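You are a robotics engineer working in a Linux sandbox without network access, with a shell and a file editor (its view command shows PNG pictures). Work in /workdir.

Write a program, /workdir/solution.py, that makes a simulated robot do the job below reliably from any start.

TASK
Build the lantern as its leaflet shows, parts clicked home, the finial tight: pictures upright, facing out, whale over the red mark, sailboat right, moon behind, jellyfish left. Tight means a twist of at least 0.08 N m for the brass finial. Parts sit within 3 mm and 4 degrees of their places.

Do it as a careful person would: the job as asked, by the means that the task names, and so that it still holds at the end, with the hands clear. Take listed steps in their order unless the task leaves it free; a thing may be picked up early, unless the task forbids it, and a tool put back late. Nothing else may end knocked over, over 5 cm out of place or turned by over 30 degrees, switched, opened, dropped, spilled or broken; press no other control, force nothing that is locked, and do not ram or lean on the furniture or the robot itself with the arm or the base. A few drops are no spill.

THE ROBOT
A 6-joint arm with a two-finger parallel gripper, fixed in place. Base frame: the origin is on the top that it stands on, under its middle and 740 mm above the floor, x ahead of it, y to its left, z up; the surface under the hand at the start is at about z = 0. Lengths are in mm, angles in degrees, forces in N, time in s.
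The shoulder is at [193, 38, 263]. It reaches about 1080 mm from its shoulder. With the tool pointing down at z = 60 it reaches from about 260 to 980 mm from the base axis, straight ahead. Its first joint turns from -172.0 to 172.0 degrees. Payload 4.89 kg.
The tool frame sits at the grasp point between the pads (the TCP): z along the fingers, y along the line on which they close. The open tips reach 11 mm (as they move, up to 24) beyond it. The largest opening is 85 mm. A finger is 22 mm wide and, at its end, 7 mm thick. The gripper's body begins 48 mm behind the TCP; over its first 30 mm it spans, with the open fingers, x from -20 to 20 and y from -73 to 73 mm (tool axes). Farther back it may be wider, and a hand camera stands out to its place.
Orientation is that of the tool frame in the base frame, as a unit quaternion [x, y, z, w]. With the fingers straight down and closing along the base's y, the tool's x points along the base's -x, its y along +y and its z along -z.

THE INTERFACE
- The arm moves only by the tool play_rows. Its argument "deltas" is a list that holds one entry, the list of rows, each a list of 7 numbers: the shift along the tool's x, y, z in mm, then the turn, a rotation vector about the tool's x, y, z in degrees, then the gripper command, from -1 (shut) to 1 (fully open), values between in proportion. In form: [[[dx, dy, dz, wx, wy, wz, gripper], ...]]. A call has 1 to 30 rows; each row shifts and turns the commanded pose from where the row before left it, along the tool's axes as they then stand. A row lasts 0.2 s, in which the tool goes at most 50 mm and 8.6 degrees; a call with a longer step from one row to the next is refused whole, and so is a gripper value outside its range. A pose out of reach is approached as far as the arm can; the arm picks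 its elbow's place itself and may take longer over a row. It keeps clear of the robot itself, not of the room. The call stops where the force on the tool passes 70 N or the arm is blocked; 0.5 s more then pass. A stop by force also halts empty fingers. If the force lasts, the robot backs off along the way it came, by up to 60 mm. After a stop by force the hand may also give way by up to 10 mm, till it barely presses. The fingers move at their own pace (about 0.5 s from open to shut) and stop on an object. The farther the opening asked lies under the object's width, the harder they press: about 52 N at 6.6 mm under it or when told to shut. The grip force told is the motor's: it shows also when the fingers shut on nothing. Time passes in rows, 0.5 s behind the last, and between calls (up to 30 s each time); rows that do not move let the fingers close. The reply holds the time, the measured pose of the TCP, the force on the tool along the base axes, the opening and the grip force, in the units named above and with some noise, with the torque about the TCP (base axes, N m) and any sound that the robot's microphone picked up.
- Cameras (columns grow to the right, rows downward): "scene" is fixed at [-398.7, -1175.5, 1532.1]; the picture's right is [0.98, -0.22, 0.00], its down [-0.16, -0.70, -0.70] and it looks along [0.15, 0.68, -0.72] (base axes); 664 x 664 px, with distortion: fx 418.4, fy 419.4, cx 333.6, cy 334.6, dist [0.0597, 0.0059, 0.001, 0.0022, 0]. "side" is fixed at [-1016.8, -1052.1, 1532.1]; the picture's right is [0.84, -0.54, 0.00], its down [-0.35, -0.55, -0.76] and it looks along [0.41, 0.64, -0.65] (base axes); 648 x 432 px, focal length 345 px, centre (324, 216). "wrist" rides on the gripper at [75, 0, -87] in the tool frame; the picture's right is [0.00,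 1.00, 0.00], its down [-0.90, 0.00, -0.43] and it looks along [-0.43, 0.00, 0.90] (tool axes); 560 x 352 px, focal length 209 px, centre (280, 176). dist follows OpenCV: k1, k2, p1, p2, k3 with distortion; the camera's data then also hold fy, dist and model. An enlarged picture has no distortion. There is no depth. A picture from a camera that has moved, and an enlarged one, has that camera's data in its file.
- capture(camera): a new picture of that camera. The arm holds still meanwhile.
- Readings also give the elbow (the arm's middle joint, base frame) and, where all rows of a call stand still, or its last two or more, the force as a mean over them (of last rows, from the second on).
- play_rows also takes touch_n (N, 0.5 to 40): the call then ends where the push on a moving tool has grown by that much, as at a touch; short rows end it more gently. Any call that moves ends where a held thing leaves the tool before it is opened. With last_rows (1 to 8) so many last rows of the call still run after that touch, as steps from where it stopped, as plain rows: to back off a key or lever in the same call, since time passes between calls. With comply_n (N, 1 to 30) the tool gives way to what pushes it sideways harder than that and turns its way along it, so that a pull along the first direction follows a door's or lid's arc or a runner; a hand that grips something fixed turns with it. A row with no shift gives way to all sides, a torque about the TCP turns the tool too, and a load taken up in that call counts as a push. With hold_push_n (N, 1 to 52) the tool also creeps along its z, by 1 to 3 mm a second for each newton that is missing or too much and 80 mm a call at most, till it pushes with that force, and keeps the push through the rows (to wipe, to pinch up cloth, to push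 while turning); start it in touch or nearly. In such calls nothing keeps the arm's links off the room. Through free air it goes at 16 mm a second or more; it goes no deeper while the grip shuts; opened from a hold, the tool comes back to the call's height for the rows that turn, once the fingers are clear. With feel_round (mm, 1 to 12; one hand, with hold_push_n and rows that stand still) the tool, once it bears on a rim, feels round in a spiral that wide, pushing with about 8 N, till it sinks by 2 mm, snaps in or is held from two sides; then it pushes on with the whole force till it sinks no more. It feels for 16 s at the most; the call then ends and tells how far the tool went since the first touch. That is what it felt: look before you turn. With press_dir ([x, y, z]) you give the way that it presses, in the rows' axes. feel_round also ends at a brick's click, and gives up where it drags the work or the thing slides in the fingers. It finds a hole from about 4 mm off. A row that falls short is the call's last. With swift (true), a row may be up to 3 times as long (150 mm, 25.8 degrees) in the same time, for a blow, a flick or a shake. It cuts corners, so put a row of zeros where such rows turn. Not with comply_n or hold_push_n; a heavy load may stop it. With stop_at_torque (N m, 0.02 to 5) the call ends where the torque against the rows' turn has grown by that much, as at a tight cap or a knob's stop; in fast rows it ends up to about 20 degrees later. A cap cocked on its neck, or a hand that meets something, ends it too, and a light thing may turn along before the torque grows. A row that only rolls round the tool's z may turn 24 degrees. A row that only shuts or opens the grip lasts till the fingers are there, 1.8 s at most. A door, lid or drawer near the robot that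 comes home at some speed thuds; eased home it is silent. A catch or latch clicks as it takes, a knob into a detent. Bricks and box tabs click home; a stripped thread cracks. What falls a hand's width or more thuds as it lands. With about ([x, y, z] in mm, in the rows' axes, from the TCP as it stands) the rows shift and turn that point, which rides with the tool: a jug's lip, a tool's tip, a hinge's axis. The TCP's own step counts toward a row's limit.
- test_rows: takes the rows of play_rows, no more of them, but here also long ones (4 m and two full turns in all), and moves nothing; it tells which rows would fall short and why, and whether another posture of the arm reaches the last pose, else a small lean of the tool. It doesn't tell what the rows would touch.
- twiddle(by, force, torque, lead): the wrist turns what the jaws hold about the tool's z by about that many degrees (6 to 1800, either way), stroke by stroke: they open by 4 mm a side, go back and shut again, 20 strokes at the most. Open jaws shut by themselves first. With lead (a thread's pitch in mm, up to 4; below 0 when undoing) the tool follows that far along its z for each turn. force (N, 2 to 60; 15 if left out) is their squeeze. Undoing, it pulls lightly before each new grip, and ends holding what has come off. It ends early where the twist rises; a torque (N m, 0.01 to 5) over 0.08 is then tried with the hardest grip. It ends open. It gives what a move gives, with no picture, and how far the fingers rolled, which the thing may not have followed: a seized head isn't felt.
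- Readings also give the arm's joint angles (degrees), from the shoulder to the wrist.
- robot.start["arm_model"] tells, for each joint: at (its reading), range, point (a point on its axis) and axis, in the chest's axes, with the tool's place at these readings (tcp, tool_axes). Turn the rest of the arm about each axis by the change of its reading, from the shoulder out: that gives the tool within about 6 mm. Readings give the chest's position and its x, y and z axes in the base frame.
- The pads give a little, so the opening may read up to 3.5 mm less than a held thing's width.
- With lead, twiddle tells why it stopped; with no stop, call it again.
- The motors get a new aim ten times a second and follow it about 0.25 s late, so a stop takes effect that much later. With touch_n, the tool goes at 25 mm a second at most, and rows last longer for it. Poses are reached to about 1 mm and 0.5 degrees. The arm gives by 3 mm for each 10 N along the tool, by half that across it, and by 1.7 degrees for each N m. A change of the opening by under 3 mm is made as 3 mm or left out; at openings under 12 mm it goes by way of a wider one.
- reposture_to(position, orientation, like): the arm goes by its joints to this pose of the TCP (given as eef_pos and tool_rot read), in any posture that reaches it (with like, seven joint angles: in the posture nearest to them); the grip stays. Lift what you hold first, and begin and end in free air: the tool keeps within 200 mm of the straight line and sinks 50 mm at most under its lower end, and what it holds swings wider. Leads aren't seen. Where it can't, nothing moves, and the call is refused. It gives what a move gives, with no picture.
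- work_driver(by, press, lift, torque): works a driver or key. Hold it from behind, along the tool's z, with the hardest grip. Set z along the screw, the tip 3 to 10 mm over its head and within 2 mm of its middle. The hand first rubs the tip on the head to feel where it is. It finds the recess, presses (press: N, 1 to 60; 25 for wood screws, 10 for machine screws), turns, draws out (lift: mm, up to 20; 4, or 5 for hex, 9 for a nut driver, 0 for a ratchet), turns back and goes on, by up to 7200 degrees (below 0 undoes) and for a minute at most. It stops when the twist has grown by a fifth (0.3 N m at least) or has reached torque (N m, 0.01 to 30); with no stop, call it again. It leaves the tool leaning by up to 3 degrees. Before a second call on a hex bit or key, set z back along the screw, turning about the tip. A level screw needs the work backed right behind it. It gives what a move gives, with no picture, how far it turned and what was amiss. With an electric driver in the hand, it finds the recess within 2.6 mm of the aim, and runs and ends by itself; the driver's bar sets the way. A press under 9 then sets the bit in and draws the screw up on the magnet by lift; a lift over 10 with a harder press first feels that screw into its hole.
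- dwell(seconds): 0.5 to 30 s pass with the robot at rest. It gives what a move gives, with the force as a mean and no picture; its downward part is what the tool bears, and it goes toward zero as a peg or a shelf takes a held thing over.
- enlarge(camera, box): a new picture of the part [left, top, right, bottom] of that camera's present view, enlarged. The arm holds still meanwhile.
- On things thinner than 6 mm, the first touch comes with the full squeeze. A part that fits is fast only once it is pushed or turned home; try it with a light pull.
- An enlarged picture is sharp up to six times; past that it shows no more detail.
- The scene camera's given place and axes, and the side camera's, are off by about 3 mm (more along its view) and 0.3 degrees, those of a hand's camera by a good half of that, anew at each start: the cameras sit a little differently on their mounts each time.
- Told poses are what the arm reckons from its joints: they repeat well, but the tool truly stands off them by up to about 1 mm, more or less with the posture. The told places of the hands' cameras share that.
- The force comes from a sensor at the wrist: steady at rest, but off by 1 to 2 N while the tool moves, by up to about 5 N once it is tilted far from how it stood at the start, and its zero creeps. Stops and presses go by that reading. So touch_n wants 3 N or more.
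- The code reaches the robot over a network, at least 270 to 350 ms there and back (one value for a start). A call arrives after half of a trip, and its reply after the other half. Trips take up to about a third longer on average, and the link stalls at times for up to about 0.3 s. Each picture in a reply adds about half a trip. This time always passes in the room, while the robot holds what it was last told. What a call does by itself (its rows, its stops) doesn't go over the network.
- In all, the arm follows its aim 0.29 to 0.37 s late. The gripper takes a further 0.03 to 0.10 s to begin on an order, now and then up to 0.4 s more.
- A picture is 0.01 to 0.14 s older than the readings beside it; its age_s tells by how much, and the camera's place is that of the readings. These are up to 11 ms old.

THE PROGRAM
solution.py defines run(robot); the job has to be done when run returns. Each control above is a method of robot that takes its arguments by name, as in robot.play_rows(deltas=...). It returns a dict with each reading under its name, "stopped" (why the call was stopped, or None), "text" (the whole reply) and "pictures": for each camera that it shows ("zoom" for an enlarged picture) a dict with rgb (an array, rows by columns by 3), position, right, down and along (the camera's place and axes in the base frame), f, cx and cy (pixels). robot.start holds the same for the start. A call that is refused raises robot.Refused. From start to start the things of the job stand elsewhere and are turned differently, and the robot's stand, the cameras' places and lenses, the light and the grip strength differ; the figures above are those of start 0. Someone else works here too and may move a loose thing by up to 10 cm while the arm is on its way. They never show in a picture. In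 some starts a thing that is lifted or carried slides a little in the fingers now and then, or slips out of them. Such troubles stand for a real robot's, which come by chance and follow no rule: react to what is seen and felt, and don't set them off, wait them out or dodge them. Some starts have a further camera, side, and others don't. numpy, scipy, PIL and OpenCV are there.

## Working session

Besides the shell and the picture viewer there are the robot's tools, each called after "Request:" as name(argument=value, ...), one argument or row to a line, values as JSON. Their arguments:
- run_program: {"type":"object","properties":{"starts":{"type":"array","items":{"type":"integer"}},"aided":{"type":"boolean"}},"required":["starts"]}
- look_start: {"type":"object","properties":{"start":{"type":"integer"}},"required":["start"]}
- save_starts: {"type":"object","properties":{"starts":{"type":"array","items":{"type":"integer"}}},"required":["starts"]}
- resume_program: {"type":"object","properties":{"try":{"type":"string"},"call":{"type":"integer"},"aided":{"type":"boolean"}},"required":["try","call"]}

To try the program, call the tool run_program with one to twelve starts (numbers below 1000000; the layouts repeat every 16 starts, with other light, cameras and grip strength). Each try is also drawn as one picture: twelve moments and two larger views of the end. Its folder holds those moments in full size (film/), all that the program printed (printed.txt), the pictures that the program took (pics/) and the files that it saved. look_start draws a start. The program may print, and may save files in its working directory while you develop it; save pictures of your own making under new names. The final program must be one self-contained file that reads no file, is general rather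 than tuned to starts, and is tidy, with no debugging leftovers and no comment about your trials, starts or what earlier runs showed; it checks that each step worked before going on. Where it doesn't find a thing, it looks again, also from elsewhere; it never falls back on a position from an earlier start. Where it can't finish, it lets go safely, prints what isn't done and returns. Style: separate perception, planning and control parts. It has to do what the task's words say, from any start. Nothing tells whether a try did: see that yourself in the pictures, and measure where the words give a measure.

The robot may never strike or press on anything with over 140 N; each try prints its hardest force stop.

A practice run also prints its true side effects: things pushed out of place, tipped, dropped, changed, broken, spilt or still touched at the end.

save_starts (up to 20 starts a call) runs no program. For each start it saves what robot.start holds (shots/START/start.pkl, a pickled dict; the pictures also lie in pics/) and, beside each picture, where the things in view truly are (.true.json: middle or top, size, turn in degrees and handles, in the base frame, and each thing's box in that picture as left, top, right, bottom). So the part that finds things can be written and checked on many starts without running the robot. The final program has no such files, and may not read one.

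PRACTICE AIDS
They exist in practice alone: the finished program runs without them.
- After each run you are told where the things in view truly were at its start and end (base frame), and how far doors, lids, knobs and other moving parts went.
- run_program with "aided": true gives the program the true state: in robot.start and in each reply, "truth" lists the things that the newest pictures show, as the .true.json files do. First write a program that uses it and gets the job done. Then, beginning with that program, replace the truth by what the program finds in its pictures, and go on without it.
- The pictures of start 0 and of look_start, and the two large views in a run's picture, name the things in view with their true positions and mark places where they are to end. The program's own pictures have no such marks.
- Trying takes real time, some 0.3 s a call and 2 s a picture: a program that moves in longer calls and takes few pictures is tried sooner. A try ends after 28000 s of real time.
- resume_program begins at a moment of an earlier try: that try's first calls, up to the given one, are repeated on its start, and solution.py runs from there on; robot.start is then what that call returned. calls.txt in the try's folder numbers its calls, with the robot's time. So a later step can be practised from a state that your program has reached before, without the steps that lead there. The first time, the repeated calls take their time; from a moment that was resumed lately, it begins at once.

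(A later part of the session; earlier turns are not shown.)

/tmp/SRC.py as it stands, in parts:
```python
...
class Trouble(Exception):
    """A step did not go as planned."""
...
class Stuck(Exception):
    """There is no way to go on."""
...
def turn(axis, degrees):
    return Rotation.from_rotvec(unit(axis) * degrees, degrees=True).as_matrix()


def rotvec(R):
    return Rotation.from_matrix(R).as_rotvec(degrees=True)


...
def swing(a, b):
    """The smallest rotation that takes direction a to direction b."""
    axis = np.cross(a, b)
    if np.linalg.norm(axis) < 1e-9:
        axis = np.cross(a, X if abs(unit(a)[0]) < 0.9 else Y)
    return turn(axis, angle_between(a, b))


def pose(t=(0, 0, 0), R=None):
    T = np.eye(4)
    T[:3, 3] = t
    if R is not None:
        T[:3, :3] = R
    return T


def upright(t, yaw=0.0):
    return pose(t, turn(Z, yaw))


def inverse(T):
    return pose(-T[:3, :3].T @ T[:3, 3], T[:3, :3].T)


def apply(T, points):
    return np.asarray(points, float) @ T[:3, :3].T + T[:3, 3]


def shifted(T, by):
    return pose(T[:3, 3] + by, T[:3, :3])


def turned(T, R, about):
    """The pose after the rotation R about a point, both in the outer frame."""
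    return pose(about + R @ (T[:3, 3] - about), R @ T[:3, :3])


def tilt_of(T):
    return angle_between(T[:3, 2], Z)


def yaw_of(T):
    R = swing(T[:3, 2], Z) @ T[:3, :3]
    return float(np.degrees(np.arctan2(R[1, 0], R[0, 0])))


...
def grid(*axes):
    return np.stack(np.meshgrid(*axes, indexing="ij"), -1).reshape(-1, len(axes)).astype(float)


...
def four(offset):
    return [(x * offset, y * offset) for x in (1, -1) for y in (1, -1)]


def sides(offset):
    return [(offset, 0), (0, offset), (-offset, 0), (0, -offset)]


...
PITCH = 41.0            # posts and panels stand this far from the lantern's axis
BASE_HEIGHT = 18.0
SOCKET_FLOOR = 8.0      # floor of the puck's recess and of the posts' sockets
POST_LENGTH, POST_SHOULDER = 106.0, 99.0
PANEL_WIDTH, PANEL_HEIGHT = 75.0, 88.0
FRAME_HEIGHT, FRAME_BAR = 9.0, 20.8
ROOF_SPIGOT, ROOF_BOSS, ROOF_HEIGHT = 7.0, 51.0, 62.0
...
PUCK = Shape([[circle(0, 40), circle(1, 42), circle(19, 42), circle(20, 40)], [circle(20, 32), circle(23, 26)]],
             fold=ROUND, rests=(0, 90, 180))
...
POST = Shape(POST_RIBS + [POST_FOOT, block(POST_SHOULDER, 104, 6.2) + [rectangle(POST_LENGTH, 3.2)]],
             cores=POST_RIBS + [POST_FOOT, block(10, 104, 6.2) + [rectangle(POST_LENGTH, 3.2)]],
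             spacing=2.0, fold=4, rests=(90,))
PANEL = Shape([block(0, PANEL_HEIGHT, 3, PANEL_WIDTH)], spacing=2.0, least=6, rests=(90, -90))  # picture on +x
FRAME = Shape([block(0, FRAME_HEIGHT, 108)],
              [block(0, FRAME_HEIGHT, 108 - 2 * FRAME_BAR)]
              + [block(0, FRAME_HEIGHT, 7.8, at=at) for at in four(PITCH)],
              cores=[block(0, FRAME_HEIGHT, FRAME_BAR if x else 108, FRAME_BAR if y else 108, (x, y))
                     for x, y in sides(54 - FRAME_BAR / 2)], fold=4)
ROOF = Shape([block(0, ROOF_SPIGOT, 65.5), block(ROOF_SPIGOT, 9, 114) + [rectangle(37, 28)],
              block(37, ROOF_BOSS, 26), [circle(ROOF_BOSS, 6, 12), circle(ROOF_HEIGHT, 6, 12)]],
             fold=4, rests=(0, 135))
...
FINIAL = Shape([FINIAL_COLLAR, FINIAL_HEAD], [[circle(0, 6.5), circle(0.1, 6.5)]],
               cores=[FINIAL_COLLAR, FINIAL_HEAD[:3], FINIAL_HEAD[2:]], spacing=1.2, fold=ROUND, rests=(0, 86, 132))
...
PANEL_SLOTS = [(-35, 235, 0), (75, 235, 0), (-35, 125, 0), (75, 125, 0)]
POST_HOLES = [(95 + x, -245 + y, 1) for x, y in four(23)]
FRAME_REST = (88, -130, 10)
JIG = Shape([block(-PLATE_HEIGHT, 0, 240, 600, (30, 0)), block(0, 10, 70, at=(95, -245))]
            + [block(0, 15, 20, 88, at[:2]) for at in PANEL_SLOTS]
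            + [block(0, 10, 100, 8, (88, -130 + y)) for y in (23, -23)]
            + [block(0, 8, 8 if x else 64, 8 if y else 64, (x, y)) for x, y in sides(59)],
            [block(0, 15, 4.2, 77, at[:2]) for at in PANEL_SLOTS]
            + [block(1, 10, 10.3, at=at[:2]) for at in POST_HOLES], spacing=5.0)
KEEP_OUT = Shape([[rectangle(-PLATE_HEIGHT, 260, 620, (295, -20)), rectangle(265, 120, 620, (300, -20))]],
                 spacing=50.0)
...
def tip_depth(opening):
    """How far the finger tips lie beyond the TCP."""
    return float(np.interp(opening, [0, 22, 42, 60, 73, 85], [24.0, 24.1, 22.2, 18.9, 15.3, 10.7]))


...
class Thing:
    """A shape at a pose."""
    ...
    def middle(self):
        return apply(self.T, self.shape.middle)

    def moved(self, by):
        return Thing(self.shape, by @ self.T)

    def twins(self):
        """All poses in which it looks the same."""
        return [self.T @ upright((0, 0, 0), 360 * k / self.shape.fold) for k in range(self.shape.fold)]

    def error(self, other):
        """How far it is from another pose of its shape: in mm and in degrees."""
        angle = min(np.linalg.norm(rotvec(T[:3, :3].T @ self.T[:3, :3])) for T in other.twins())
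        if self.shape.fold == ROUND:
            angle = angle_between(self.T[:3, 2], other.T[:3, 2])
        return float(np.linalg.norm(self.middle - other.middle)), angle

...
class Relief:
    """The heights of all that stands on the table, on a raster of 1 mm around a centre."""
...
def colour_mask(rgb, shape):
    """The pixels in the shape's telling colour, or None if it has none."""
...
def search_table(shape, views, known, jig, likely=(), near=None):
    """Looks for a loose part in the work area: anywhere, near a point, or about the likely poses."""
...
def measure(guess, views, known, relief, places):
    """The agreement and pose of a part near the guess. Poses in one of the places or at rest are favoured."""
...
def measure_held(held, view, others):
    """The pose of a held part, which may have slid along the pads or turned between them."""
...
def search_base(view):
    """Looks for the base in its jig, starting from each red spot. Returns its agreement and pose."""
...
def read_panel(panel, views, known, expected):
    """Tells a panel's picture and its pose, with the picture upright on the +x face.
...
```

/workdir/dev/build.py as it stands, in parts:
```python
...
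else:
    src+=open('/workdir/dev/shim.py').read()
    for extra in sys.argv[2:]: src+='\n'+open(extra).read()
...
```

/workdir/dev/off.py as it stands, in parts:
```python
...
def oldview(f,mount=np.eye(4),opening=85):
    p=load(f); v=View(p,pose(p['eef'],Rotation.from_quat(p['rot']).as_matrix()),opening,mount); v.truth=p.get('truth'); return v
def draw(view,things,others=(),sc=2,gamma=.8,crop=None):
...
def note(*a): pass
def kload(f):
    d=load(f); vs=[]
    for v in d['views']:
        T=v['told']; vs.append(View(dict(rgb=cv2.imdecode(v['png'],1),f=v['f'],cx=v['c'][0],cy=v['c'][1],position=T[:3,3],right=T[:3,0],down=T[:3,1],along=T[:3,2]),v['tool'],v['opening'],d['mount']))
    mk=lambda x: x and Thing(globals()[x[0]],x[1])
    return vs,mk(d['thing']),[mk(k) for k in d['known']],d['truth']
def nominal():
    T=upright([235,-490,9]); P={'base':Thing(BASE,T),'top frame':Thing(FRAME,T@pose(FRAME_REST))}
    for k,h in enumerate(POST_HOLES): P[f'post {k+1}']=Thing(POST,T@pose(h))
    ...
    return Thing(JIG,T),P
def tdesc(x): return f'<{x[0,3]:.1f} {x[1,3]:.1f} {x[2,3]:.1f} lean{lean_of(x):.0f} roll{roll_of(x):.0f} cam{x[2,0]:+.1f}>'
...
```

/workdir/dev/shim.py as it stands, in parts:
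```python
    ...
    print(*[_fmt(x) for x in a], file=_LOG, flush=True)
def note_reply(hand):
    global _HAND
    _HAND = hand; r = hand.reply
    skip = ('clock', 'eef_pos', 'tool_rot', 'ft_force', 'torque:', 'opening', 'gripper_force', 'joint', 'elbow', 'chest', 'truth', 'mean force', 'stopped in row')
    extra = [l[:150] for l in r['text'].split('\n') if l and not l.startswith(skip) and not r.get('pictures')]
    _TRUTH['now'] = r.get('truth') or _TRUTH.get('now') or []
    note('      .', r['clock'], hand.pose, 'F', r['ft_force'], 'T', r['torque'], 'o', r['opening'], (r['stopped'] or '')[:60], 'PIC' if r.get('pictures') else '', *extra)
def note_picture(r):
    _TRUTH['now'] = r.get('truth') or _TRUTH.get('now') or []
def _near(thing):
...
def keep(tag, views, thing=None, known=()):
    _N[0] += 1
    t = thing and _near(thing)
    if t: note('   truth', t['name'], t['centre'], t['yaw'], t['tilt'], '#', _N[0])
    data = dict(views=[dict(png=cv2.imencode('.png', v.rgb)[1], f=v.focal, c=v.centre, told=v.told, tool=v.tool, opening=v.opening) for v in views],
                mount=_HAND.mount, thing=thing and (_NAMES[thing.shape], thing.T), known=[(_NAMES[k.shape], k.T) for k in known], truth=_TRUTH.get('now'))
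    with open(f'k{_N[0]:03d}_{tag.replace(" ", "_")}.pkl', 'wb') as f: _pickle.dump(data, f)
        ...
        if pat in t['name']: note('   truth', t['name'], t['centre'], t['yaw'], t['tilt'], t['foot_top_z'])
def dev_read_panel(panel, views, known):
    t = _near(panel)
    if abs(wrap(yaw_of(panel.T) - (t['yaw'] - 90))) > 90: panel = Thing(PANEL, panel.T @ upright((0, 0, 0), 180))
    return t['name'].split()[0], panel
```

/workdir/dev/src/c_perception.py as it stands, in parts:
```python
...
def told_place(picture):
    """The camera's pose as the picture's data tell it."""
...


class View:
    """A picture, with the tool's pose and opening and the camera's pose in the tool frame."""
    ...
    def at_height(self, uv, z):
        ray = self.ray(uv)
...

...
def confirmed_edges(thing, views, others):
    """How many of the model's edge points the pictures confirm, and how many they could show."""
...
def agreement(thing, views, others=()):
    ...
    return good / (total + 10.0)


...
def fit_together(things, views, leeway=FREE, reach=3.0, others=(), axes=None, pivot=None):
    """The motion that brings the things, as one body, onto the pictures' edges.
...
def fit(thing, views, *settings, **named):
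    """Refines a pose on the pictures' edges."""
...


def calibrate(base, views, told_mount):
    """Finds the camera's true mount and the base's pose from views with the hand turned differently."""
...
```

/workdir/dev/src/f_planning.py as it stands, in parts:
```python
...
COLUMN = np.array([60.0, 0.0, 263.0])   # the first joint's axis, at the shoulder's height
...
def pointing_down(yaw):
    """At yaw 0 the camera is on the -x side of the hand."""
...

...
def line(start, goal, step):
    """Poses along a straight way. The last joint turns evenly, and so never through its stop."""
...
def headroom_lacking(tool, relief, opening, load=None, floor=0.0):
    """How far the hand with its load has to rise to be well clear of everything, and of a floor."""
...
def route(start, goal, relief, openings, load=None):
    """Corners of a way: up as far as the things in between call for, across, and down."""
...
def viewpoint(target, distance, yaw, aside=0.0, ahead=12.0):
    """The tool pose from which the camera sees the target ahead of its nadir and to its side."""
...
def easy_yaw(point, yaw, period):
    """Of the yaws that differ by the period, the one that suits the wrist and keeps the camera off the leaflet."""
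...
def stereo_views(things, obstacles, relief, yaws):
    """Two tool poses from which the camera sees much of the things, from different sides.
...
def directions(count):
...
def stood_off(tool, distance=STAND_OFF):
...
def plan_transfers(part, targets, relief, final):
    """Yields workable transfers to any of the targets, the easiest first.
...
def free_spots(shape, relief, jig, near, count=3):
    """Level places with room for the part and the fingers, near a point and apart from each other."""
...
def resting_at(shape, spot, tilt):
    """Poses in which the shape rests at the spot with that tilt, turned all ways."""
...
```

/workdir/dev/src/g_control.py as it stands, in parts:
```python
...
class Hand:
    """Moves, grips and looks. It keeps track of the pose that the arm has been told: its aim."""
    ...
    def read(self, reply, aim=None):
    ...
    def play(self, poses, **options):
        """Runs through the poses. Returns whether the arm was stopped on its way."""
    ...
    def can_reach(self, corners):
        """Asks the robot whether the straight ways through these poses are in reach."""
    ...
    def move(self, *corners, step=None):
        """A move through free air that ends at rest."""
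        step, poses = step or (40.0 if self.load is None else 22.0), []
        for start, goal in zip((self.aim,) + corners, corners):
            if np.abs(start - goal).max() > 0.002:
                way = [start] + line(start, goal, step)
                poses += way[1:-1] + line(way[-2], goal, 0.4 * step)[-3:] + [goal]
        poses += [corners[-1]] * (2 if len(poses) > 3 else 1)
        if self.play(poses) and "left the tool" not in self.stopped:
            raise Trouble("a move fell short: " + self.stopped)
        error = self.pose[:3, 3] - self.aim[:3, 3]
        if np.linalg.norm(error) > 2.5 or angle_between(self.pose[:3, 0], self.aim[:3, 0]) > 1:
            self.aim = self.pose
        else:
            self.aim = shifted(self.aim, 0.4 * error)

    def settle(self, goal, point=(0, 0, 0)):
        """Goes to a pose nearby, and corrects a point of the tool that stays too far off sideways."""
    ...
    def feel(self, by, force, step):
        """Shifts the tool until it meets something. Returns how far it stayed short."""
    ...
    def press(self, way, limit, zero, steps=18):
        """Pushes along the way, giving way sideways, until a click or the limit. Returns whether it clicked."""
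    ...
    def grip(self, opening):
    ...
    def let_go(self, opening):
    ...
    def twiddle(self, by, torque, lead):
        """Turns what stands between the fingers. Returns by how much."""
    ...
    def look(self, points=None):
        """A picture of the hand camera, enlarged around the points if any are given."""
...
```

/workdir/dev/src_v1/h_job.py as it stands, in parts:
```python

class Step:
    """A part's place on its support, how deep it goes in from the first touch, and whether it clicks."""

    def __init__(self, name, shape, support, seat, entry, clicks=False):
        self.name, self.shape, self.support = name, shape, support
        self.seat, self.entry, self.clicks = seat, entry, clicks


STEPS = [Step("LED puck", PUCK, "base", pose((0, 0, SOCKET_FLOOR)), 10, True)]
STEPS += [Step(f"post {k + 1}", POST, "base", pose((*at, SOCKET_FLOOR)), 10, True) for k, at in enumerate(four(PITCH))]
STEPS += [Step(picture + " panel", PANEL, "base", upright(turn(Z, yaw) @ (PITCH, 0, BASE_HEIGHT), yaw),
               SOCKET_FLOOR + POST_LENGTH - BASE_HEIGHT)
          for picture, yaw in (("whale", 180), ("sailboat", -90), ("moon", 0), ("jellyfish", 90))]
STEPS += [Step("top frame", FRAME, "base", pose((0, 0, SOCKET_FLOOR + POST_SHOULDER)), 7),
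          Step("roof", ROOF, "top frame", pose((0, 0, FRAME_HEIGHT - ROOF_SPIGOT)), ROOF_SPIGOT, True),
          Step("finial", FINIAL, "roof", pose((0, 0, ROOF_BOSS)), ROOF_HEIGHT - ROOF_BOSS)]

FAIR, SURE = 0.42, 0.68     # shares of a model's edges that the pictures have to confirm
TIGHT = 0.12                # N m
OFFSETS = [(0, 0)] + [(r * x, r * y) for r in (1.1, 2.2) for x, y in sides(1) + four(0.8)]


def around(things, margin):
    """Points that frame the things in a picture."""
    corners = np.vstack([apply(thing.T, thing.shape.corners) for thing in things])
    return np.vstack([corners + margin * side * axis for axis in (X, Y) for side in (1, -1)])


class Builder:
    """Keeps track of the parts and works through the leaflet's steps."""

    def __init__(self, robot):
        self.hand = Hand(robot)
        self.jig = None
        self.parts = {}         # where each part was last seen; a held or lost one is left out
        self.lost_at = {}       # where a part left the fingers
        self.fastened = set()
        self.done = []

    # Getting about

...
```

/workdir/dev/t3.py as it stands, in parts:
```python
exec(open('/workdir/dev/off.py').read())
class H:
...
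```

```bash
cd /workdir/dev; python3 - <<'EOF'
p='/workdir/dev/src/g_control.py'; s=open(p).read()
s=s.replace('''line(way[-2], goal, 0.4 * step)[-3:] + [goal]''','''line(way[-2], goal, 0.4 * step) + [goal]''')
s=s.replace('''        if self.play(poses) and "left the tool" not in self.stopped:''','''        if self.play(poses):''')
open(p,'w').write(s)

open('/workdir/dev/src/h_job.py','w').write('''

class Step:
    """A part's place on its support, how deep it goes in from the first touch, and whether it clicks."""

    def __init__(self, name, shape, support, seat, entry, clicks=False):
        self.name, self.shape, self.support = name, shape, support
        self.seat, self.entry, self.clicks = seat, entry, clicks


STEPS = [Step("LED puck", PUCK, "base", pose((0, 0, SOCKET_FLOOR)), 10, True)]
STEPS += [Step(f"post {k + 1}", POST, "base", pose((*at, SOCKET_FLOOR)), 10, True) for k, at in enumerate(four(PITCH))]
STEPS += [Step(picture + " panel", PANEL, "base", upright(turn(Z, yaw) @ (PITCH, 0, BASE_HEIGHT), yaw),
               SOCKET_FLOOR + POST_LENGTH - BASE_HEIGHT)
          for picture, yaw in (("whale", 180), ("sailboat", -90), ("moon", 0), ("jellyfish", 90))]
STEPS += [Step("top frame", FRAME, "base", pose((0, 0, SOCKET_FLOOR + POST_SHOULDER)), 7),
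          Step("roof", ROOF, "top frame", pose((0, 0, FRAME_HEIGHT - ROOF_SPIGOT)), ROOF_SPIGOT, True),
          Step("finial", FINIAL, "roof", pose((0, 0, ROOF_BOSS)), ROOF_HEIGHT - ROOF_BOSS)]

HOLDERS = {POST: (POST_HOLES, 9), PANEL: (PANEL_SLOTS, 15), FRAME: ([FRAME_REST], 0)}   # places and depth
OFFSETS = [(0, 0), (0, 0)] + [(r * x, r * y) for r in (1.1, 2.2) for x, y in sides(1) + four(0.8)]
TIGHT = 0.125           # N m
THREAD_PITCH = 1.0


def around(things, margin):
    """Points that frame the things in a picture."""
    corners = np.vstack([apply(thing.T, thing.shape.corners) for thing in things])
    return np.vstack([corners + margin * side * axis for axis in (X, Y) for side in (1, -1)])


class Scene:
    """Knows where the things are, takes the hand about among them and looks for them."""

    def __init__(self, hand):
        self.hand = hand
        self.parts = {}         # where each thing was last seen; a held or lost one is left out
        self.lost_at = {}       # where a part left the fingers
        self.read = set()       # the panels whose pose is known from their picture
        self.built = []         # the parts that are in the lantern

    @property
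    def jig(self):
        return self.parts["jig"]

    def known(self, *but):
        return [Thing(KEEP_OUT, self.jig.T)] + [part for name, part in self.parts.items() if name not in but]

    def relief(self, *but):
        return Relief(self.known(*but), self.jig.middle)

    def seat_of(self, step):
        return Thing(step.shape, self.parts[step.support].T @ step.seat)

    def holders(self, shape, *but):
        """The jig's free places for this kind of part."""
        places = [Thing(shape, self.jig.T @ pose(place)) for place in HOLDERS.get(shape, [()])[0]]
        return [place for place in places
                if all(np.linalg.norm(place.middle - other.middle) > 25 for other in self.known(*but))]

    def way_to(self, goal, opening=85):
        return route(self.hand.aim, goal, self.relief(), (self.hand.opening, opening), self.hand.load)

    def travel(self, goal, opening=None):
        hand = self.hand
        opening = hand.order if opening is None else opening
        up, across, down = self.way_to(goal, opening)
        if opening == hand.order:
            hand.move(up, across, down)
        else:
            if up[2, 3] > hand.aim[2, 3] + 1:
                hand.move(up)
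            hand.order = opening
            hand.move(across, down)

    def find_base(self):
        """Looks from where the hand is, from above anything roof-coloured, then all round the robot."""
        hand, height = self.hand, 360.0
        picture = hand.robot.start["pictures"]["scene"]
        room = View(picture, np.eye(4), 0, told_place(picture))
        _, _, stats, centres = cv2.connectedComponentsWithStats(colour_mask(room.rgb, ROOF).astype(np.uint8))
        hints = room.at_height(centres[1:][np.argsort(-stats[1:, cv2.CC_STAT_AREA])][:8], 30.0)
        bearings = [np.arctan2(y, x) for x, y, _ in hints if 300 < np.hypot(x, y) < 950][:2]
        here = np.arctan2(hand.pose[1, 3], hand.pose[0, 3])
        bearings += sorted(np.radians(np.arange(-90, 91, 22.5)), key=lambda b: abs(b - here))
        score, base = search_base(hand.lens)
        note("find base", score, base)  # DEV
        for bearing in bearings:
            if score > 0.55:
                break
            spot = np.array([600 * np.cos(bearing), 600 * np.sin(bearing), height])
            goal = pose(spot, pointing_down(np.degrees(bearing) + 60))
            for swing_by in (0, 15, 30):
                clear = turned(hand.aim, turn(Z, -np.sign(here) * swing_by), COLUMN)
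                corners = [clear, shifted(clear, (height - clear[2, 3]) * Z), goal]
                if hand.can_reach(corners):
                    hand.move(*corners)
                    score, base = search_base(hand.look())
                    break
            note("find base", score, base)  # DEV
        if score <= 0.55:
            raise Stuck("the base is nowhere to be seen")
        return base

    def survey(self):
        """Measures the base and the camera's mount, then finds the other parts."""
        hand, base = self.hand, self.find_base()
        self.parts = {"jig": Thing(JIG, base.T), "base": base}
        views = []
        for distance, spin, aside, ahead in [(330, 0, 20, 8), (240, -90, 0, 14), (330, -180, -20, 8),
                                             (240, -180, 0, 14), (240, 0, 0, 14)]:
            self.travel(viewpoint(base.middle, distance, yaw_of(base.T) + spin, aside, ahead), 85)
            views.append(hand.look(around([base], 22)))
        hand.mount, base = calibrate(base, views, hand.told_mount)
        keep("calibrate", views, base)  # DEV
        note("mount", hand.mount[:3, 3], rotvec(hand.mount[:3, :3] @ hand.told_mount[:3, :3].T), agreement(base, views))  # DEV
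        if agreement(base, views) < FAIR:
            raise Stuck("the base could not be measured")
        wide = self.overviews(0)
        jig = fit(Thing(JIG, base.T), views + wide, (2, 2, 0.01, 0.01, 0.01, 1), 2.0, [base], pivot=base.middle)
        keep("survey", wide, jig)  # DEV
        self.parts = {"jig": jig, "base": base, "top frame": Thing(FRAME, jig.T @ pose(FRAME_REST))}
        self.parts.update({f"post {k + 1}": Thing(POST, jig.T @ pose(at)) for k, at in enumerate(POST_HOLES)})
        self.parts.update({f"panel {k + 1}": Thing(PANEL, jig.T @ pose(at)) for k, at in enumerate(PANEL_SLOTS)})
        for name, shape in (("roof", ROOF), ("finial", FINIAL), ("LED puck", PUCK)):
            for score, part in search_table(shape, wide, self.known(), jig)[:1]:
                note("survey", name, score, part)  # DEV
                if score > 0.3:
                    self.parts[name] = part

    def overviews(self, round_, near=None):
        """Pictures of the whole work area, or of its part near a point; other ones in each round."""
        if near is None:
            places = [(-40, 0), (-40, 170), (-20, -260)] if round_ % 2 == 0 else [(40, -330), (-110, -100), (50, 130)]
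            places = apply(self.jig.T, np.c_[places, np.zeros(3)])
        else:
            places = near + 20 * self.jig.T[:3, 0] + np.array(directions(3)) @ turn(Z, 60 * (round_ + 1)) * 85
        views = []
        for place in places:
            goal = pose((*place[:2], 250 + 15 * round_), pointing_down(easy_yaw(place, yaw_of(self.jig.T), 360)))
            goal = shifted(goal, max(0.0, headroom_lacking(goal, self.relief(), 85)) * Z)
            if self.hand.can_reach(self.way_to(goal)):
                self.travel(goal, 85)
                views.append(self.hand.look(None if near is None else near + grid((-130, 130), (-170, 170), [0])))
        return views

    def close_views(self, name, things):
        """Two enlarged pictures of a part, from different sides."""
        part, hand = things[0], self.hand
        if part.shape is PANEL and tilt_of(part.T) % 150 < 30:
            yaws = [easy_yaw(part.middle, yaw_of(part.T) + 90, 180)]
        else:
            yaws = [yaw_of(self.jig.T) + spin for spin in (0, 90, -90, 180)]
        for first, second in stereo_views(things, self.known(name), self.relief(), yaws)[:12]:
            if np.linalg.norm(second - hand.aim) < np.linalg.norm(first - hand.aim):
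                first, second = second, first
            if hand.can_reach(self.way_to(first) + route(first, second, self.relief(), (85,))):
                views = []
                for goal in (first, second):
                    self.travel(goal, 85)
                    views.append(hand.look(around(things, 14)))
                return views
        return []

    def refit(self, support, views, leeway, loose=()):
        """Measures a support anew, with what is built on it. Returns how it has moved."""
        posts = [name for name in self.built if support == "base" and self.parts[name].shape is POST]
        group = [self.parts[name] for name in [support] + posts]
        others = self.known(support, *posts) + list(loose)
        motion = fit_together(group, views, (leeway, leeway, 0.03, 0.005, 0.005, 0.3 * leeway), 1.2, others)
        score = agreement(group[0].moved(motion), views, others + group[1:])
        note("support", support, score, group[0].moved(motion), "by", apply(motion, group[0].middle) - group[0].middle)  # DEV
        if score < 0.7 * FAIR:
            return np.eye(4)
        for name in {"base": ["base"] + self.built, "jig": []}.get(support, [support]):
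            self.parts[name] = self.parts[name].moved(motion)
        return motion

    def examine(self, step, name, guess):
        """Measures a part from close by. Returns it with the pictures, or None if it isn't there."""
        self.parts[name] = guess
        at_lantern = np.linalg.norm((guess.middle - self.parts["base"].middle)[:2]) < 60
        views = self.close_views(name, [guess, self.parts[step.support]] if at_lantern else [guess])
        if views and at_lantern:
            self.refit(step.support, views, 2.0)
        del self.parts[name]
        if not views:
            return None
        score, part = measure(guess, views, self.known(), self.relief(), self.holders(step.shape) + [self.seat_of(step)])
        note("examine", name, score, part, "guess", guess)  # DEV
        keep("examine " + name, views, part, self.known())  # DEV
        twin = any(other.shape is part.shape and other.error(part)[0] < 6 for other in self.parts.values())
        return (part, views) if score > FAIR and not twin else None

    def guesses(self, step):
        """Yields names and poses under which the part may be found: the last known first, then those of a search."""
        near = self.lost_at.get(step.name)
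        if step.name in self.parts:
            near = self.parts[step.name].middle
            yield step.name, self.parts[step.name]
        elif step.shape is PANEL and near is None:
            yield from [(name, part) for name, part in self.parts.items() if name.startswith("panel")]
        for round_, near in enumerate([None] * 2 if near is None else [near * (1, 1, 0)] * 2 + [None] * 2):
            views = self.overviews(round_, near)
            likely = self.holders(step.shape) + [self.seat_of(step)]
            found = search_table(step.shape, views, self.known(), self.jig, likely, near) if views else []
            keep("search " + step.name, views, found[0][1] if found else None, self.known())  # DEV
            note("search", step.name, *[x for f in found[:3] for x in f])  # DEV
            tried = []
            for score, part in found:
                if score > 0.3 and len(tried) < 2 and all(part.error(other)[0] > 15 for other in tried):
                    tried.append(part)
                    yield step.name, part

    def locate(self, step):
        """The step's part, freshly measured, with the pictures of it."""
        for name, guess in self.guesses(step):
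            found = self.examine(step, name, guess)
            if found:
                part, views = found
                if step.shape is PANEL:
                    picture, part = read_panel(part, views, self.known(), guess)
                    if picture:
                        name = picture + " panel"
                        self.read.add(name)
                self.parts[name] = part
                if name == step.name:
                    return part, views
            self.read.discard(step.name)
        raise Stuck(f"the {step.name} is nowhere to be seen")


class Builder:
    """Works through the leaflet's steps."""

    def __init__(self, robot):
        self.hand = Hand(robot)
        self.scene = Scene(self.hand)
        self.transfer = None    # the one under way
        self.failed = []        # tool poses of the grips that came to nothing
        self.fastened = set()

    def choose(self, name, part, targets, final):
        """The easiest transfer that the arm can carry out, or None. One that failed before comes last."""
        def alike(a, b):
            return np.linalg.norm((a - b)[:3, 3]) < 10 and np.linalg.norm(rotvec(a[:3, :3].T @ b[:3, :3])) < 20

        relief, refused, fallback = self.scene.relief(name), [], None
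        for transfer in plan_transfers(part, targets, relief, final):
            repeated = any(alike(transfer.pick, tool) for tool in self.failed)
            if repeated and fallback or any(alike(transfer.pick, t.pick) and alike(transfer.place, t.place) for t in refused):
                continue
            load = Thing(part.shape, inverse(transfer.grip))
            way = self.scene.way_to(stood_off(transfer.pick), transfer.opening) + [transfer.pick]
            way += route(transfer.pick, transfer.place, relief, (transfer.width,), load) + [stood_off(transfer.place)]
            if not self.hand.can_reach(way):
                refused.append(transfer)
                if len(refused) > 25:
                    break
            elif repeated:
                fallback = transfer
            else:
                return transfer
        return fallback

    def pick(self, name, transfer, views):
        """Looks once more from just above the part, grips it and lifts it a little."""
        hand, scene = self.hand, self.scene
        self.transfer, known = transfer, scene.known(name)
        scene.travel(stood_off(transfer.pick), transfer.opening)
        view = hand.look(around([transfer.part], 8))
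        part = fit(transfer.part, views + [view], (0.7, 0.7, 0.3, 0.1, 0.1, 0.3), 1.2, known)
        note("pick", name, agreement(part, [view], known), part, "tool", transfer.pick, transfer.opening)  # DEV
        keep("pick " + name, [view], part, known)  # DEV
        good, total = confirmed_edges(part, [view], known)
        if good < 0.6 * FAIR * (total - 20):
            raise Trouble(f"the {name} is no longer where it was")
        goal = part.T @ transfer.grip
        hand.settle(stood_off(goal, 35))
        short = hand.feel(hand.pose[:3, 2] * (inverse(hand.pose) @ goal)[2, 3], 8, 5.0)
        if short < 2.5:
            hand.grip(transfer.width - 3 if transfer.width == PANEL_WIDTH else 0)
        if short >= 2.5 or not -2.7 < hand.opening - transfer.width < 2.5:
            hand.grip(transfer.opening)
            hand.move(stood_off(hand.aim))
            raise Trouble(f"the fingers did not get hold of the {name}")
        planned, seen = Thing(part.shape, inverse(transfer.grip)), part.moved(inverse(hand.pose))
        hand.width, hand.load = transfer.width, planned.moved(pose((seen.middle - planned.middle) * (1, 0, 1)))
        del scene.parts[name]
        hand.move(shifted(hand.aim, 20 * (part.T[:3, 2] if tilt_of(part.T) < 20 else Z)), step=10.0)

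    def take_aim(self, support):
        """Looks at the held part, which may have slid, and at the support under it."""
        hand, scene, transfer = self.hand, self.scene, self.transfer
        view = hand.look(around([hand.load.moved(hand.pose)], 10))
        score, held = measure_held(hand.load.moved(hand.pose), view, scene.known())
        note("hold", score, held, held.moved(inverse(hand.pose)).T[:3, 3], "prior", hand.load.T[:3, 3], rotvec(held.moved(inverse(hand.pose)).T[:3, :3] @ hand.load.T[:3, :3].T))  # DEV
        keep("hold", [view], held, scene.known())  # DEV
        hand.load = held.moved(inverse(hand.pose))
        if support:
            wider = hand.look(around([held, Thing(held.shape, transfer.target)], 45))
            transfer.target = scene.refit(support, [view, wider], 0.7, [held]) @ transfer.target

    def height(self):
        """How far the held part is above its target."""
        return float((self.hand.pose @ self.hand.load.T - self.transfer.target)[2, 3])

    def sink(self, entry, enough, zero):
        """Feels the held part down, slowly at the mouth of its place. Returns whether it got low enough."""
        hand = self.hand
        for _ in range(6):
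            if self.height() > entry - 12:
                hand.feel(-(self.height() - max(entry - 14, -5)) * Z, 4, 0.8)
            else:
                hand.feel(-(self.height() + 5) * Z, 6, 3.0)
            reached = self.height()
            note("sink", reached, hand.stopped[:20])  # DEV
            if hand.stopped and reached > enough:
                hand.press(-Z, 4 if hand.load.shape is PANEL and reached > entry - 14 else 10, zero, steps=4)
                if self.height() > max(reached - 1.2, enough):
                    return False
            elif reached < enough:
                return True
        return False

    def lower(self, support, entry, enough):
        """Lowers the held part until it is less than enough above its target, trying about if it catches.

        Returns the force that the sensor reads with the part hanging free.
        """
        def tool_at(height, offset=(0, 0)):
            target = self.transfer.target
            return shifted(target, height * Z + target[:3, :2] @ offset) @ inverse(hand.load.T)

        hand = self.hand
        self.scene.travel(tool_at(entry + 14))
        for offset in OFFSETS if entry else OFFSETS[:1]:
            self.take_aim(support)
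            hand.settle(tool_at(entry + 3, offset), hand.load.T[:3, 3])
            zero = hand.force
            note("lower", offset, apply(hand.pose, hand.load.T[:3, 3]) - self.transfer.target[:3, 3])  # DEV
            if self.sink(entry, enough, zero):
                return zero
            hand.move(shifted(hand.aim, (entry + 10 - self.height()) * Z), step=8.0)
        raise Trouble("the part would not go in")

    def release(self, name, opening):
        hand = self.hand
        self.scene.parts[name] = hand.load.moved(hand.pose)
        hand.let_go(opening)
        hand.move(stood_off(hand.aim), step=15.0)

    def put_in(self, step):
        """Sets the held part into the lantern and pushes it home."""
        hand, clicks = self.hand, self.hand.clicks
        zero = self.lower(step.support, step.entry, step.entry - 2 if step.shape is FINIAL else 3.5)
        if step.clicks and hand.clicks == clicks:
            hand.press(-Z, 56, zero)
        elif self.height() > 1 and step.shape is not FINIAL:
            hand.press(-Z, 10, zero, steps=4)
        note("put", step.name, self.height(), hand.clicks - clicks)  # DEV
        if step.clicks and hand.clicks > clicks:
            self.fastened.add(step.name)
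        self.release(step.name, self.transfer.release)

    def stage(self, step, part, views):
        """Stands the part up in a free place, or failing that lays it down where it is easier to take."""
        name, shape, scene = step.name, step.shape, self.scene
        spots = free_spots(shape, scene.relief(name), scene.jig, part.middle)
        holders = [place.T @ upright((0, 0, 0), yaw) for place in scene.holders(shape, name)
                   for yaw in range(0, 360, 180 if shape is PANEL else 90)]
        choices = [(holders, HOLDERS[shape][1])] if holders else []
        choices += [([T for spot in spots for T in resting_at(shape, spot, tilt)], 0)
                    for tilt in shape.rests if abs(tilt) <= 90]
        for targets, entry in choices:
            transfer = self.choose(name, part, targets, False)
            if transfer:
                note("stage", name, Thing(shape, transfer.target), "tool", transfer.place)  # DEV
                self.pick(name, transfer, views)
                self.lower("jig" if entry else None, entry, 5.0)
                self.release(name, transfer.release)
                return
        raise Stuck(f"there is no way to get hold of the {name}")

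    def press_home(self, step, part):
        """Presses on a part's top with the finger tips; on the roof, to both sides of its stud."""
        hand = self.hand
        opening, height = (11, ROOF_BOSS) if step.shape is ROOF else (0, step.shape.corners[:, 2].max())
        top = apply(part.T, (0, 0, height))
        goal = pose(top + tip_depth(opening) * Z, pointing_down(easy_yaw(top, yaw_of(part.T), 90)))
        self.scene.travel(stood_off(goal, 20), opening)
        hand.settle(stood_off(goal, 14))
        zero = hand.force
        hand.feel(-18 * Z, 5, 2.0)
        if hand.press(-Z, 62, zero):
            self.fastened.add(step.name)
        hand.move(stood_off(goal, 30))

    def screw_on(self, step, finial):
        """Turns the finial, which sits on its stud, until two tries in a row find it tight."""
        hand, lowest = self.hand, self.scene.seat_of(step).T[2, 3]
        foot, tight = finial.T[:3, 3].copy(), 0

        def gripping(R):
            return pose(foot + (4 + tip_depth(22)) * Z, R)

        goal = gripping(pointing_down(easy_yaw(foot, yaw_of(self.scene.jig.T), 360)))
        self.scene.travel(stood_off(goal, 25), 36)
        for _ in range(10):
            hand.settle(goal)
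            rolled = hand.twiddle(600, TIGHT, THREAD_PITCH)
            note("twiddle", rolled, hand.stopped)  # DEV
            tight = tight + 1 if "torque asked" in hand.stopped else 0
            if tight > 1 and rolled < 20 or hand.opening < 10:
                break
            foot[2] = max(lowest, foot[2] - THREAD_PITCH * rolled / 360)
            goal = gripping(swing(hand.pose[:3, 2], -Z) @ hand.pose[:3, :3])
        if tight > 1:
            self.fastened.add(step.name)
        hand.grip(40)
        hand.move(stood_off(hand.aim), step=15.0)

    def set_aside(self, step):
        """Puts a held part back where it was taken, or else down on a free spot."""
        hand, scene, transfer = self.hand, self.scene, self.transfer
        try:
            hand.move(shifted(hand.aim, 15 * Z), step=8.0)
            held_in = [place for place in scene.holders(step.shape) if place.error(transfer.part)[0] < 4]
            transfer.target = transfer.part.T
            self.lower("jig" if held_in else None, HOLDERS[step.shape][1] if held_in else 0, 5.0)
        except Dropped:
            raise
        except Trouble:
            held = hand.load.moved(hand.pose)
            for spot in free_spots(step.shape, scene.relief(), scene.jig, held.middle, 1):
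                below = held.middle[2] - apply(held.T, held.shape.corners)[:, 2].min()
                scene.travel(shifted(hand.pose, spot + (below + 25) * Z - held.middle))
            hand.feel(-40 * Z, 5, 3.0)
        self.release(step.name, transfer.opening)

    def advance(self, step, pressed):
        """Looks at a part and does what it needs next. Returns whether it is in its place for good."""
        scene = self.scene
        part, views = scene.locate(step)
        seat = scene.seat_of(step)
        distance, angle = part.error(seat)
        aside = np.linalg.norm((part.middle - seat.middle)[:2])
        note("STEP", step.name, "error", distance, angle)  # DEV
        needs_fastening = step.clicks or step.shape is FINIAL
        if distance < 2.4 and angle < 3.2 and (step.name in self.fastened or not needs_fastening or len(pressed) > 1):
            scene.parts[step.name] = seat if step.shape is POST else part
            return True
        if needs_fastening and aside < 3 and distance < step.entry - 2 and angle < 7 and len(pressed) < 3:
            pressed.append(distance)
            (self.screw_on if step.shape is FINIAL else self.press_home)(step, part)
            return False
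        self.fastened.discard(step.name)
        unread = step.shape is PANEL and step.name not in scene.read
        transfer = None if unread else self.choose(step.name, part, seat.twins(), True)
        if transfer:
            pressed.clear()
            self.pick(step.name, transfer, views)
            self.put_in(step)
        else:
            self.stage(step, part, views)
        return False

    def install(self, step):
        """Works on one part until a look shows it in its place, fastened."""
        hand, scene, pressed = self.hand, self.scene, []
        for _ in range(16):
            self.transfer = None
            try:
                try:
                    if self.advance(step, pressed):
                        scene.built.append(step.name)
                        return
                except Trouble as trouble:
                    note("TROUBLE", step.name, trouble)  # DEV
                    if self.transfer:
                        self.failed.append(self.transfer.pick)
                    if hand.load is not None:
                        self.set_aside(step)
                    if isinstance(trouble, Dropped):
                        raise
            except Dropped as drop:
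                note("DROPPED", step.name, drop.args[0])  # DEV
                print(f"The {step.name} left the fingers; looking for it.")
                scene.read.discard(step.name)
                scene.lost_at[step.name] = drop.args[0].middle
                hand.play(line(hand.aim, shifted(hand.aim, 70 * Z), 20.0))
        raise Stuck(f"the {step.name} could not be put in its place")

    def withdraw(self):
        """Lets go of anything still held, as low as can be, and takes the hand up and clear."""
        hand = self.hand
        if hand.load is not None:
            hand.load = None
            hand.feel(-(hand.pose[2, 3] - 20) * Z, 5, 5.0)
            hand.grip(min(85, hand.opening + 15))
        hand.play(line(hand.aim, shifted(hand.aim, max(0.0, 340 - hand.aim[2, 3]) * Z), 25.0))
        hand.grip(85)


def run(robot):
    builder = Builder(robot)
    try:
        builder.scene.survey()
        for step in STEPS:
            builder.install(step)
        print("The lantern is built.")
    except (Trouble, Stuck, robot.Refused) as trouble:
        print(f"Stopped: {trouble}.")
        print("Not done: " + ", ".join(step.name for step in STEPS if step.name not in builder.scene.built))
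    builder.withdraw()
''')

p='/workdir/dev/shim.py'; s=open(p).read()
s=s.replace('''def note_reply(hand):
    global _HAND
    _HAND = hand; r = hand.reply''','''def note_reply(hand, r):
    global _HAND
    _HAND = hand''')
s=s.replace('''def note_picture(r):
''','''def note_picture(hand, r, pic):
    note('      .  pic', told_place(pic)[:3, 3] - apply(hand.pose, hand.told_mount[:3, 3]))
''')
s=s.replace("mount=_HAND.mount,","mount=_HAND.mount, new=True,")
s=s.replace('''r['clock'], hand.pose, 'F',''','''r['clock'], hand.pose, hand.pose[:3, 3] - hand.aim[:3, 3], 'F',''')
s=s[:s.index('def dev_read_panel')]
open(p,'w').write(s)

p='/workdir/dev/off.py'; s=open(p).read()
s=s.replace('''p=load(f); v=View(p,pose(p['eef'],Rotation.from_quat(p['rot']).as_matrix()),opening,mount)''','''p=load(f); T=pose(p['eef'],Rotation.from_quat(p['rot']).as_matrix()); v=View(p,T,opening,mount@inverse(T)@told_place(p))''')
s=s.replace("v['opening'],d['mount']))","v['opening'],d['mount'] if d.get('new') else d['mount']@inverse(v['tool'])@T))")
open(p,'w').write(s)
EOF
python3 build.py dev; cat > /tmp/v7.py <<'EOF'
exec(open('/workdir/dev/off.py').read())
jig,P=nominal(); kn=[jig,Thing(KEEP_OUT,jig.T)]+list(P.values())
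P['finial']=Thing(FINIAL,pose((238,-602,9))); P['roof']=Thing(ROOF,pose((235,-490,118)))
kn+=[P['finial'],P['roof']]
rel=Relief(kn,jig.middle)
for n in ('finial','post 1','whale panel','roof'):
    t0=time.time(); pr=stereo_views([P[n]],[k for k in kn if k is not P[n]],rel,[0,90,-90,180]); print(n,[tdesc(t) for t in pr[0]],len(pr),time.time()-t0)
for f in sorted(glob.glob('/workdir/runs/011_start2/k*hold*.pkl'))[::2]:
    vs,th,kn,tr=kload(f); t0=time.time(); s,h=measure_held(th,vs[0],kn); print(f[-13:],round(s,2),(h.T[:3,3]-th.T[:3,3]).round(2),h.error(th),time.time()-t0)
EOF
python3 /tmp/v7.py
```

```text
dev 1793 lines
finial ['<254.4 -533.3 209.6 lean0 roll-84 cam+0.0>', '<278.3 -729.5 97.2 lean0 roll-83 cam+0.0>'] 49 0.08873915672302246
post 1 ['<389.7 -620.2 156.2 lean0 roll-73 cam+0.0>', '<389.7 -803.8 156.2 lean0 roll-77 cam+0.0>'] 51 0.06927204132080078
whale panel ['<237.5 -165.0 142.6 lean0 roll-76 cam+0.0>', '<237.5 -345.0 142.6 lean0 roll-83 cam+0.0>'] 56 0.05775928497314453
roof ['<264.5 -380.9 276.1 lean0 roll-80 cam+0.0>', '<264.5 -599.1 276.1 lean0 roll-83 cam+0.0>'] 52 0.049481868743896484
k006_hold.pkl 0.81 [ 0.08 -0.45  0.03] (0.44431211862610487, 0.06404244363204473) 0.19784951210021973
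k013_hold.pkl 0.72 [-0.    0.05 -0.01] (0.034386825201935194, np.float64(0.09106128475670196)) 0.29246973991394043
k021_hold.pkl 0.77 [-0.01  0.1  -0.01] (0.0908216892014766, np.float64(0.20835661383254359)) 0.2760615348815918
k028_hold.pkl 0.72 [-0.06 -0.   -0.01] (0.03590012108562069, np.float64(0.028441424691796703)) 0.30154871940612793
k033_hold.pkl 0.77 [0.14 0.02 0.16] (0.22122250272292499, np.float64(0.012522087654607269)) 0.35738086700439453
k039_hold.pkl 0.81 [-0.01  0.02  0.03] (0.036111778942209356, np.float64(0.03510311153974643)) 0.1326618194580078
k041_hold.pkl 0.88 [ 0.05 -1.04  0.39] (0.6414804413279754, np.float64(0.6967850686988332)) 0.13265562057495117
k049_hold.pkl 0.84 [ 0.03 -0.07  0.02] (0.09529300251199681, np.float64(0.10899049613660208)) 0.13861584663391113
k057_hold.pkl 0.7 [-0.08 -0.03  0.09] (0.12865947120969087, np.float64(0.1177006317118741)) 0.16593503952026367
k062_hold.pkl 0.75 [ 0.27 -0.88 -0.99] (1.35473125966941, np.float64(0.24507848676955374)) 0.24633073806762695
k067_hold.pkl 0.79 [ 0.   -0.06 -0.01] (0.1446565319587057, np.float64(0.1565785917554845)) 0.25348377227783203
k078_hold.pkl 0.75 [ 0.1  -0.1   0.01] (0.12969962195513718, 0.06751681781427048) 0.33322691917419434
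```

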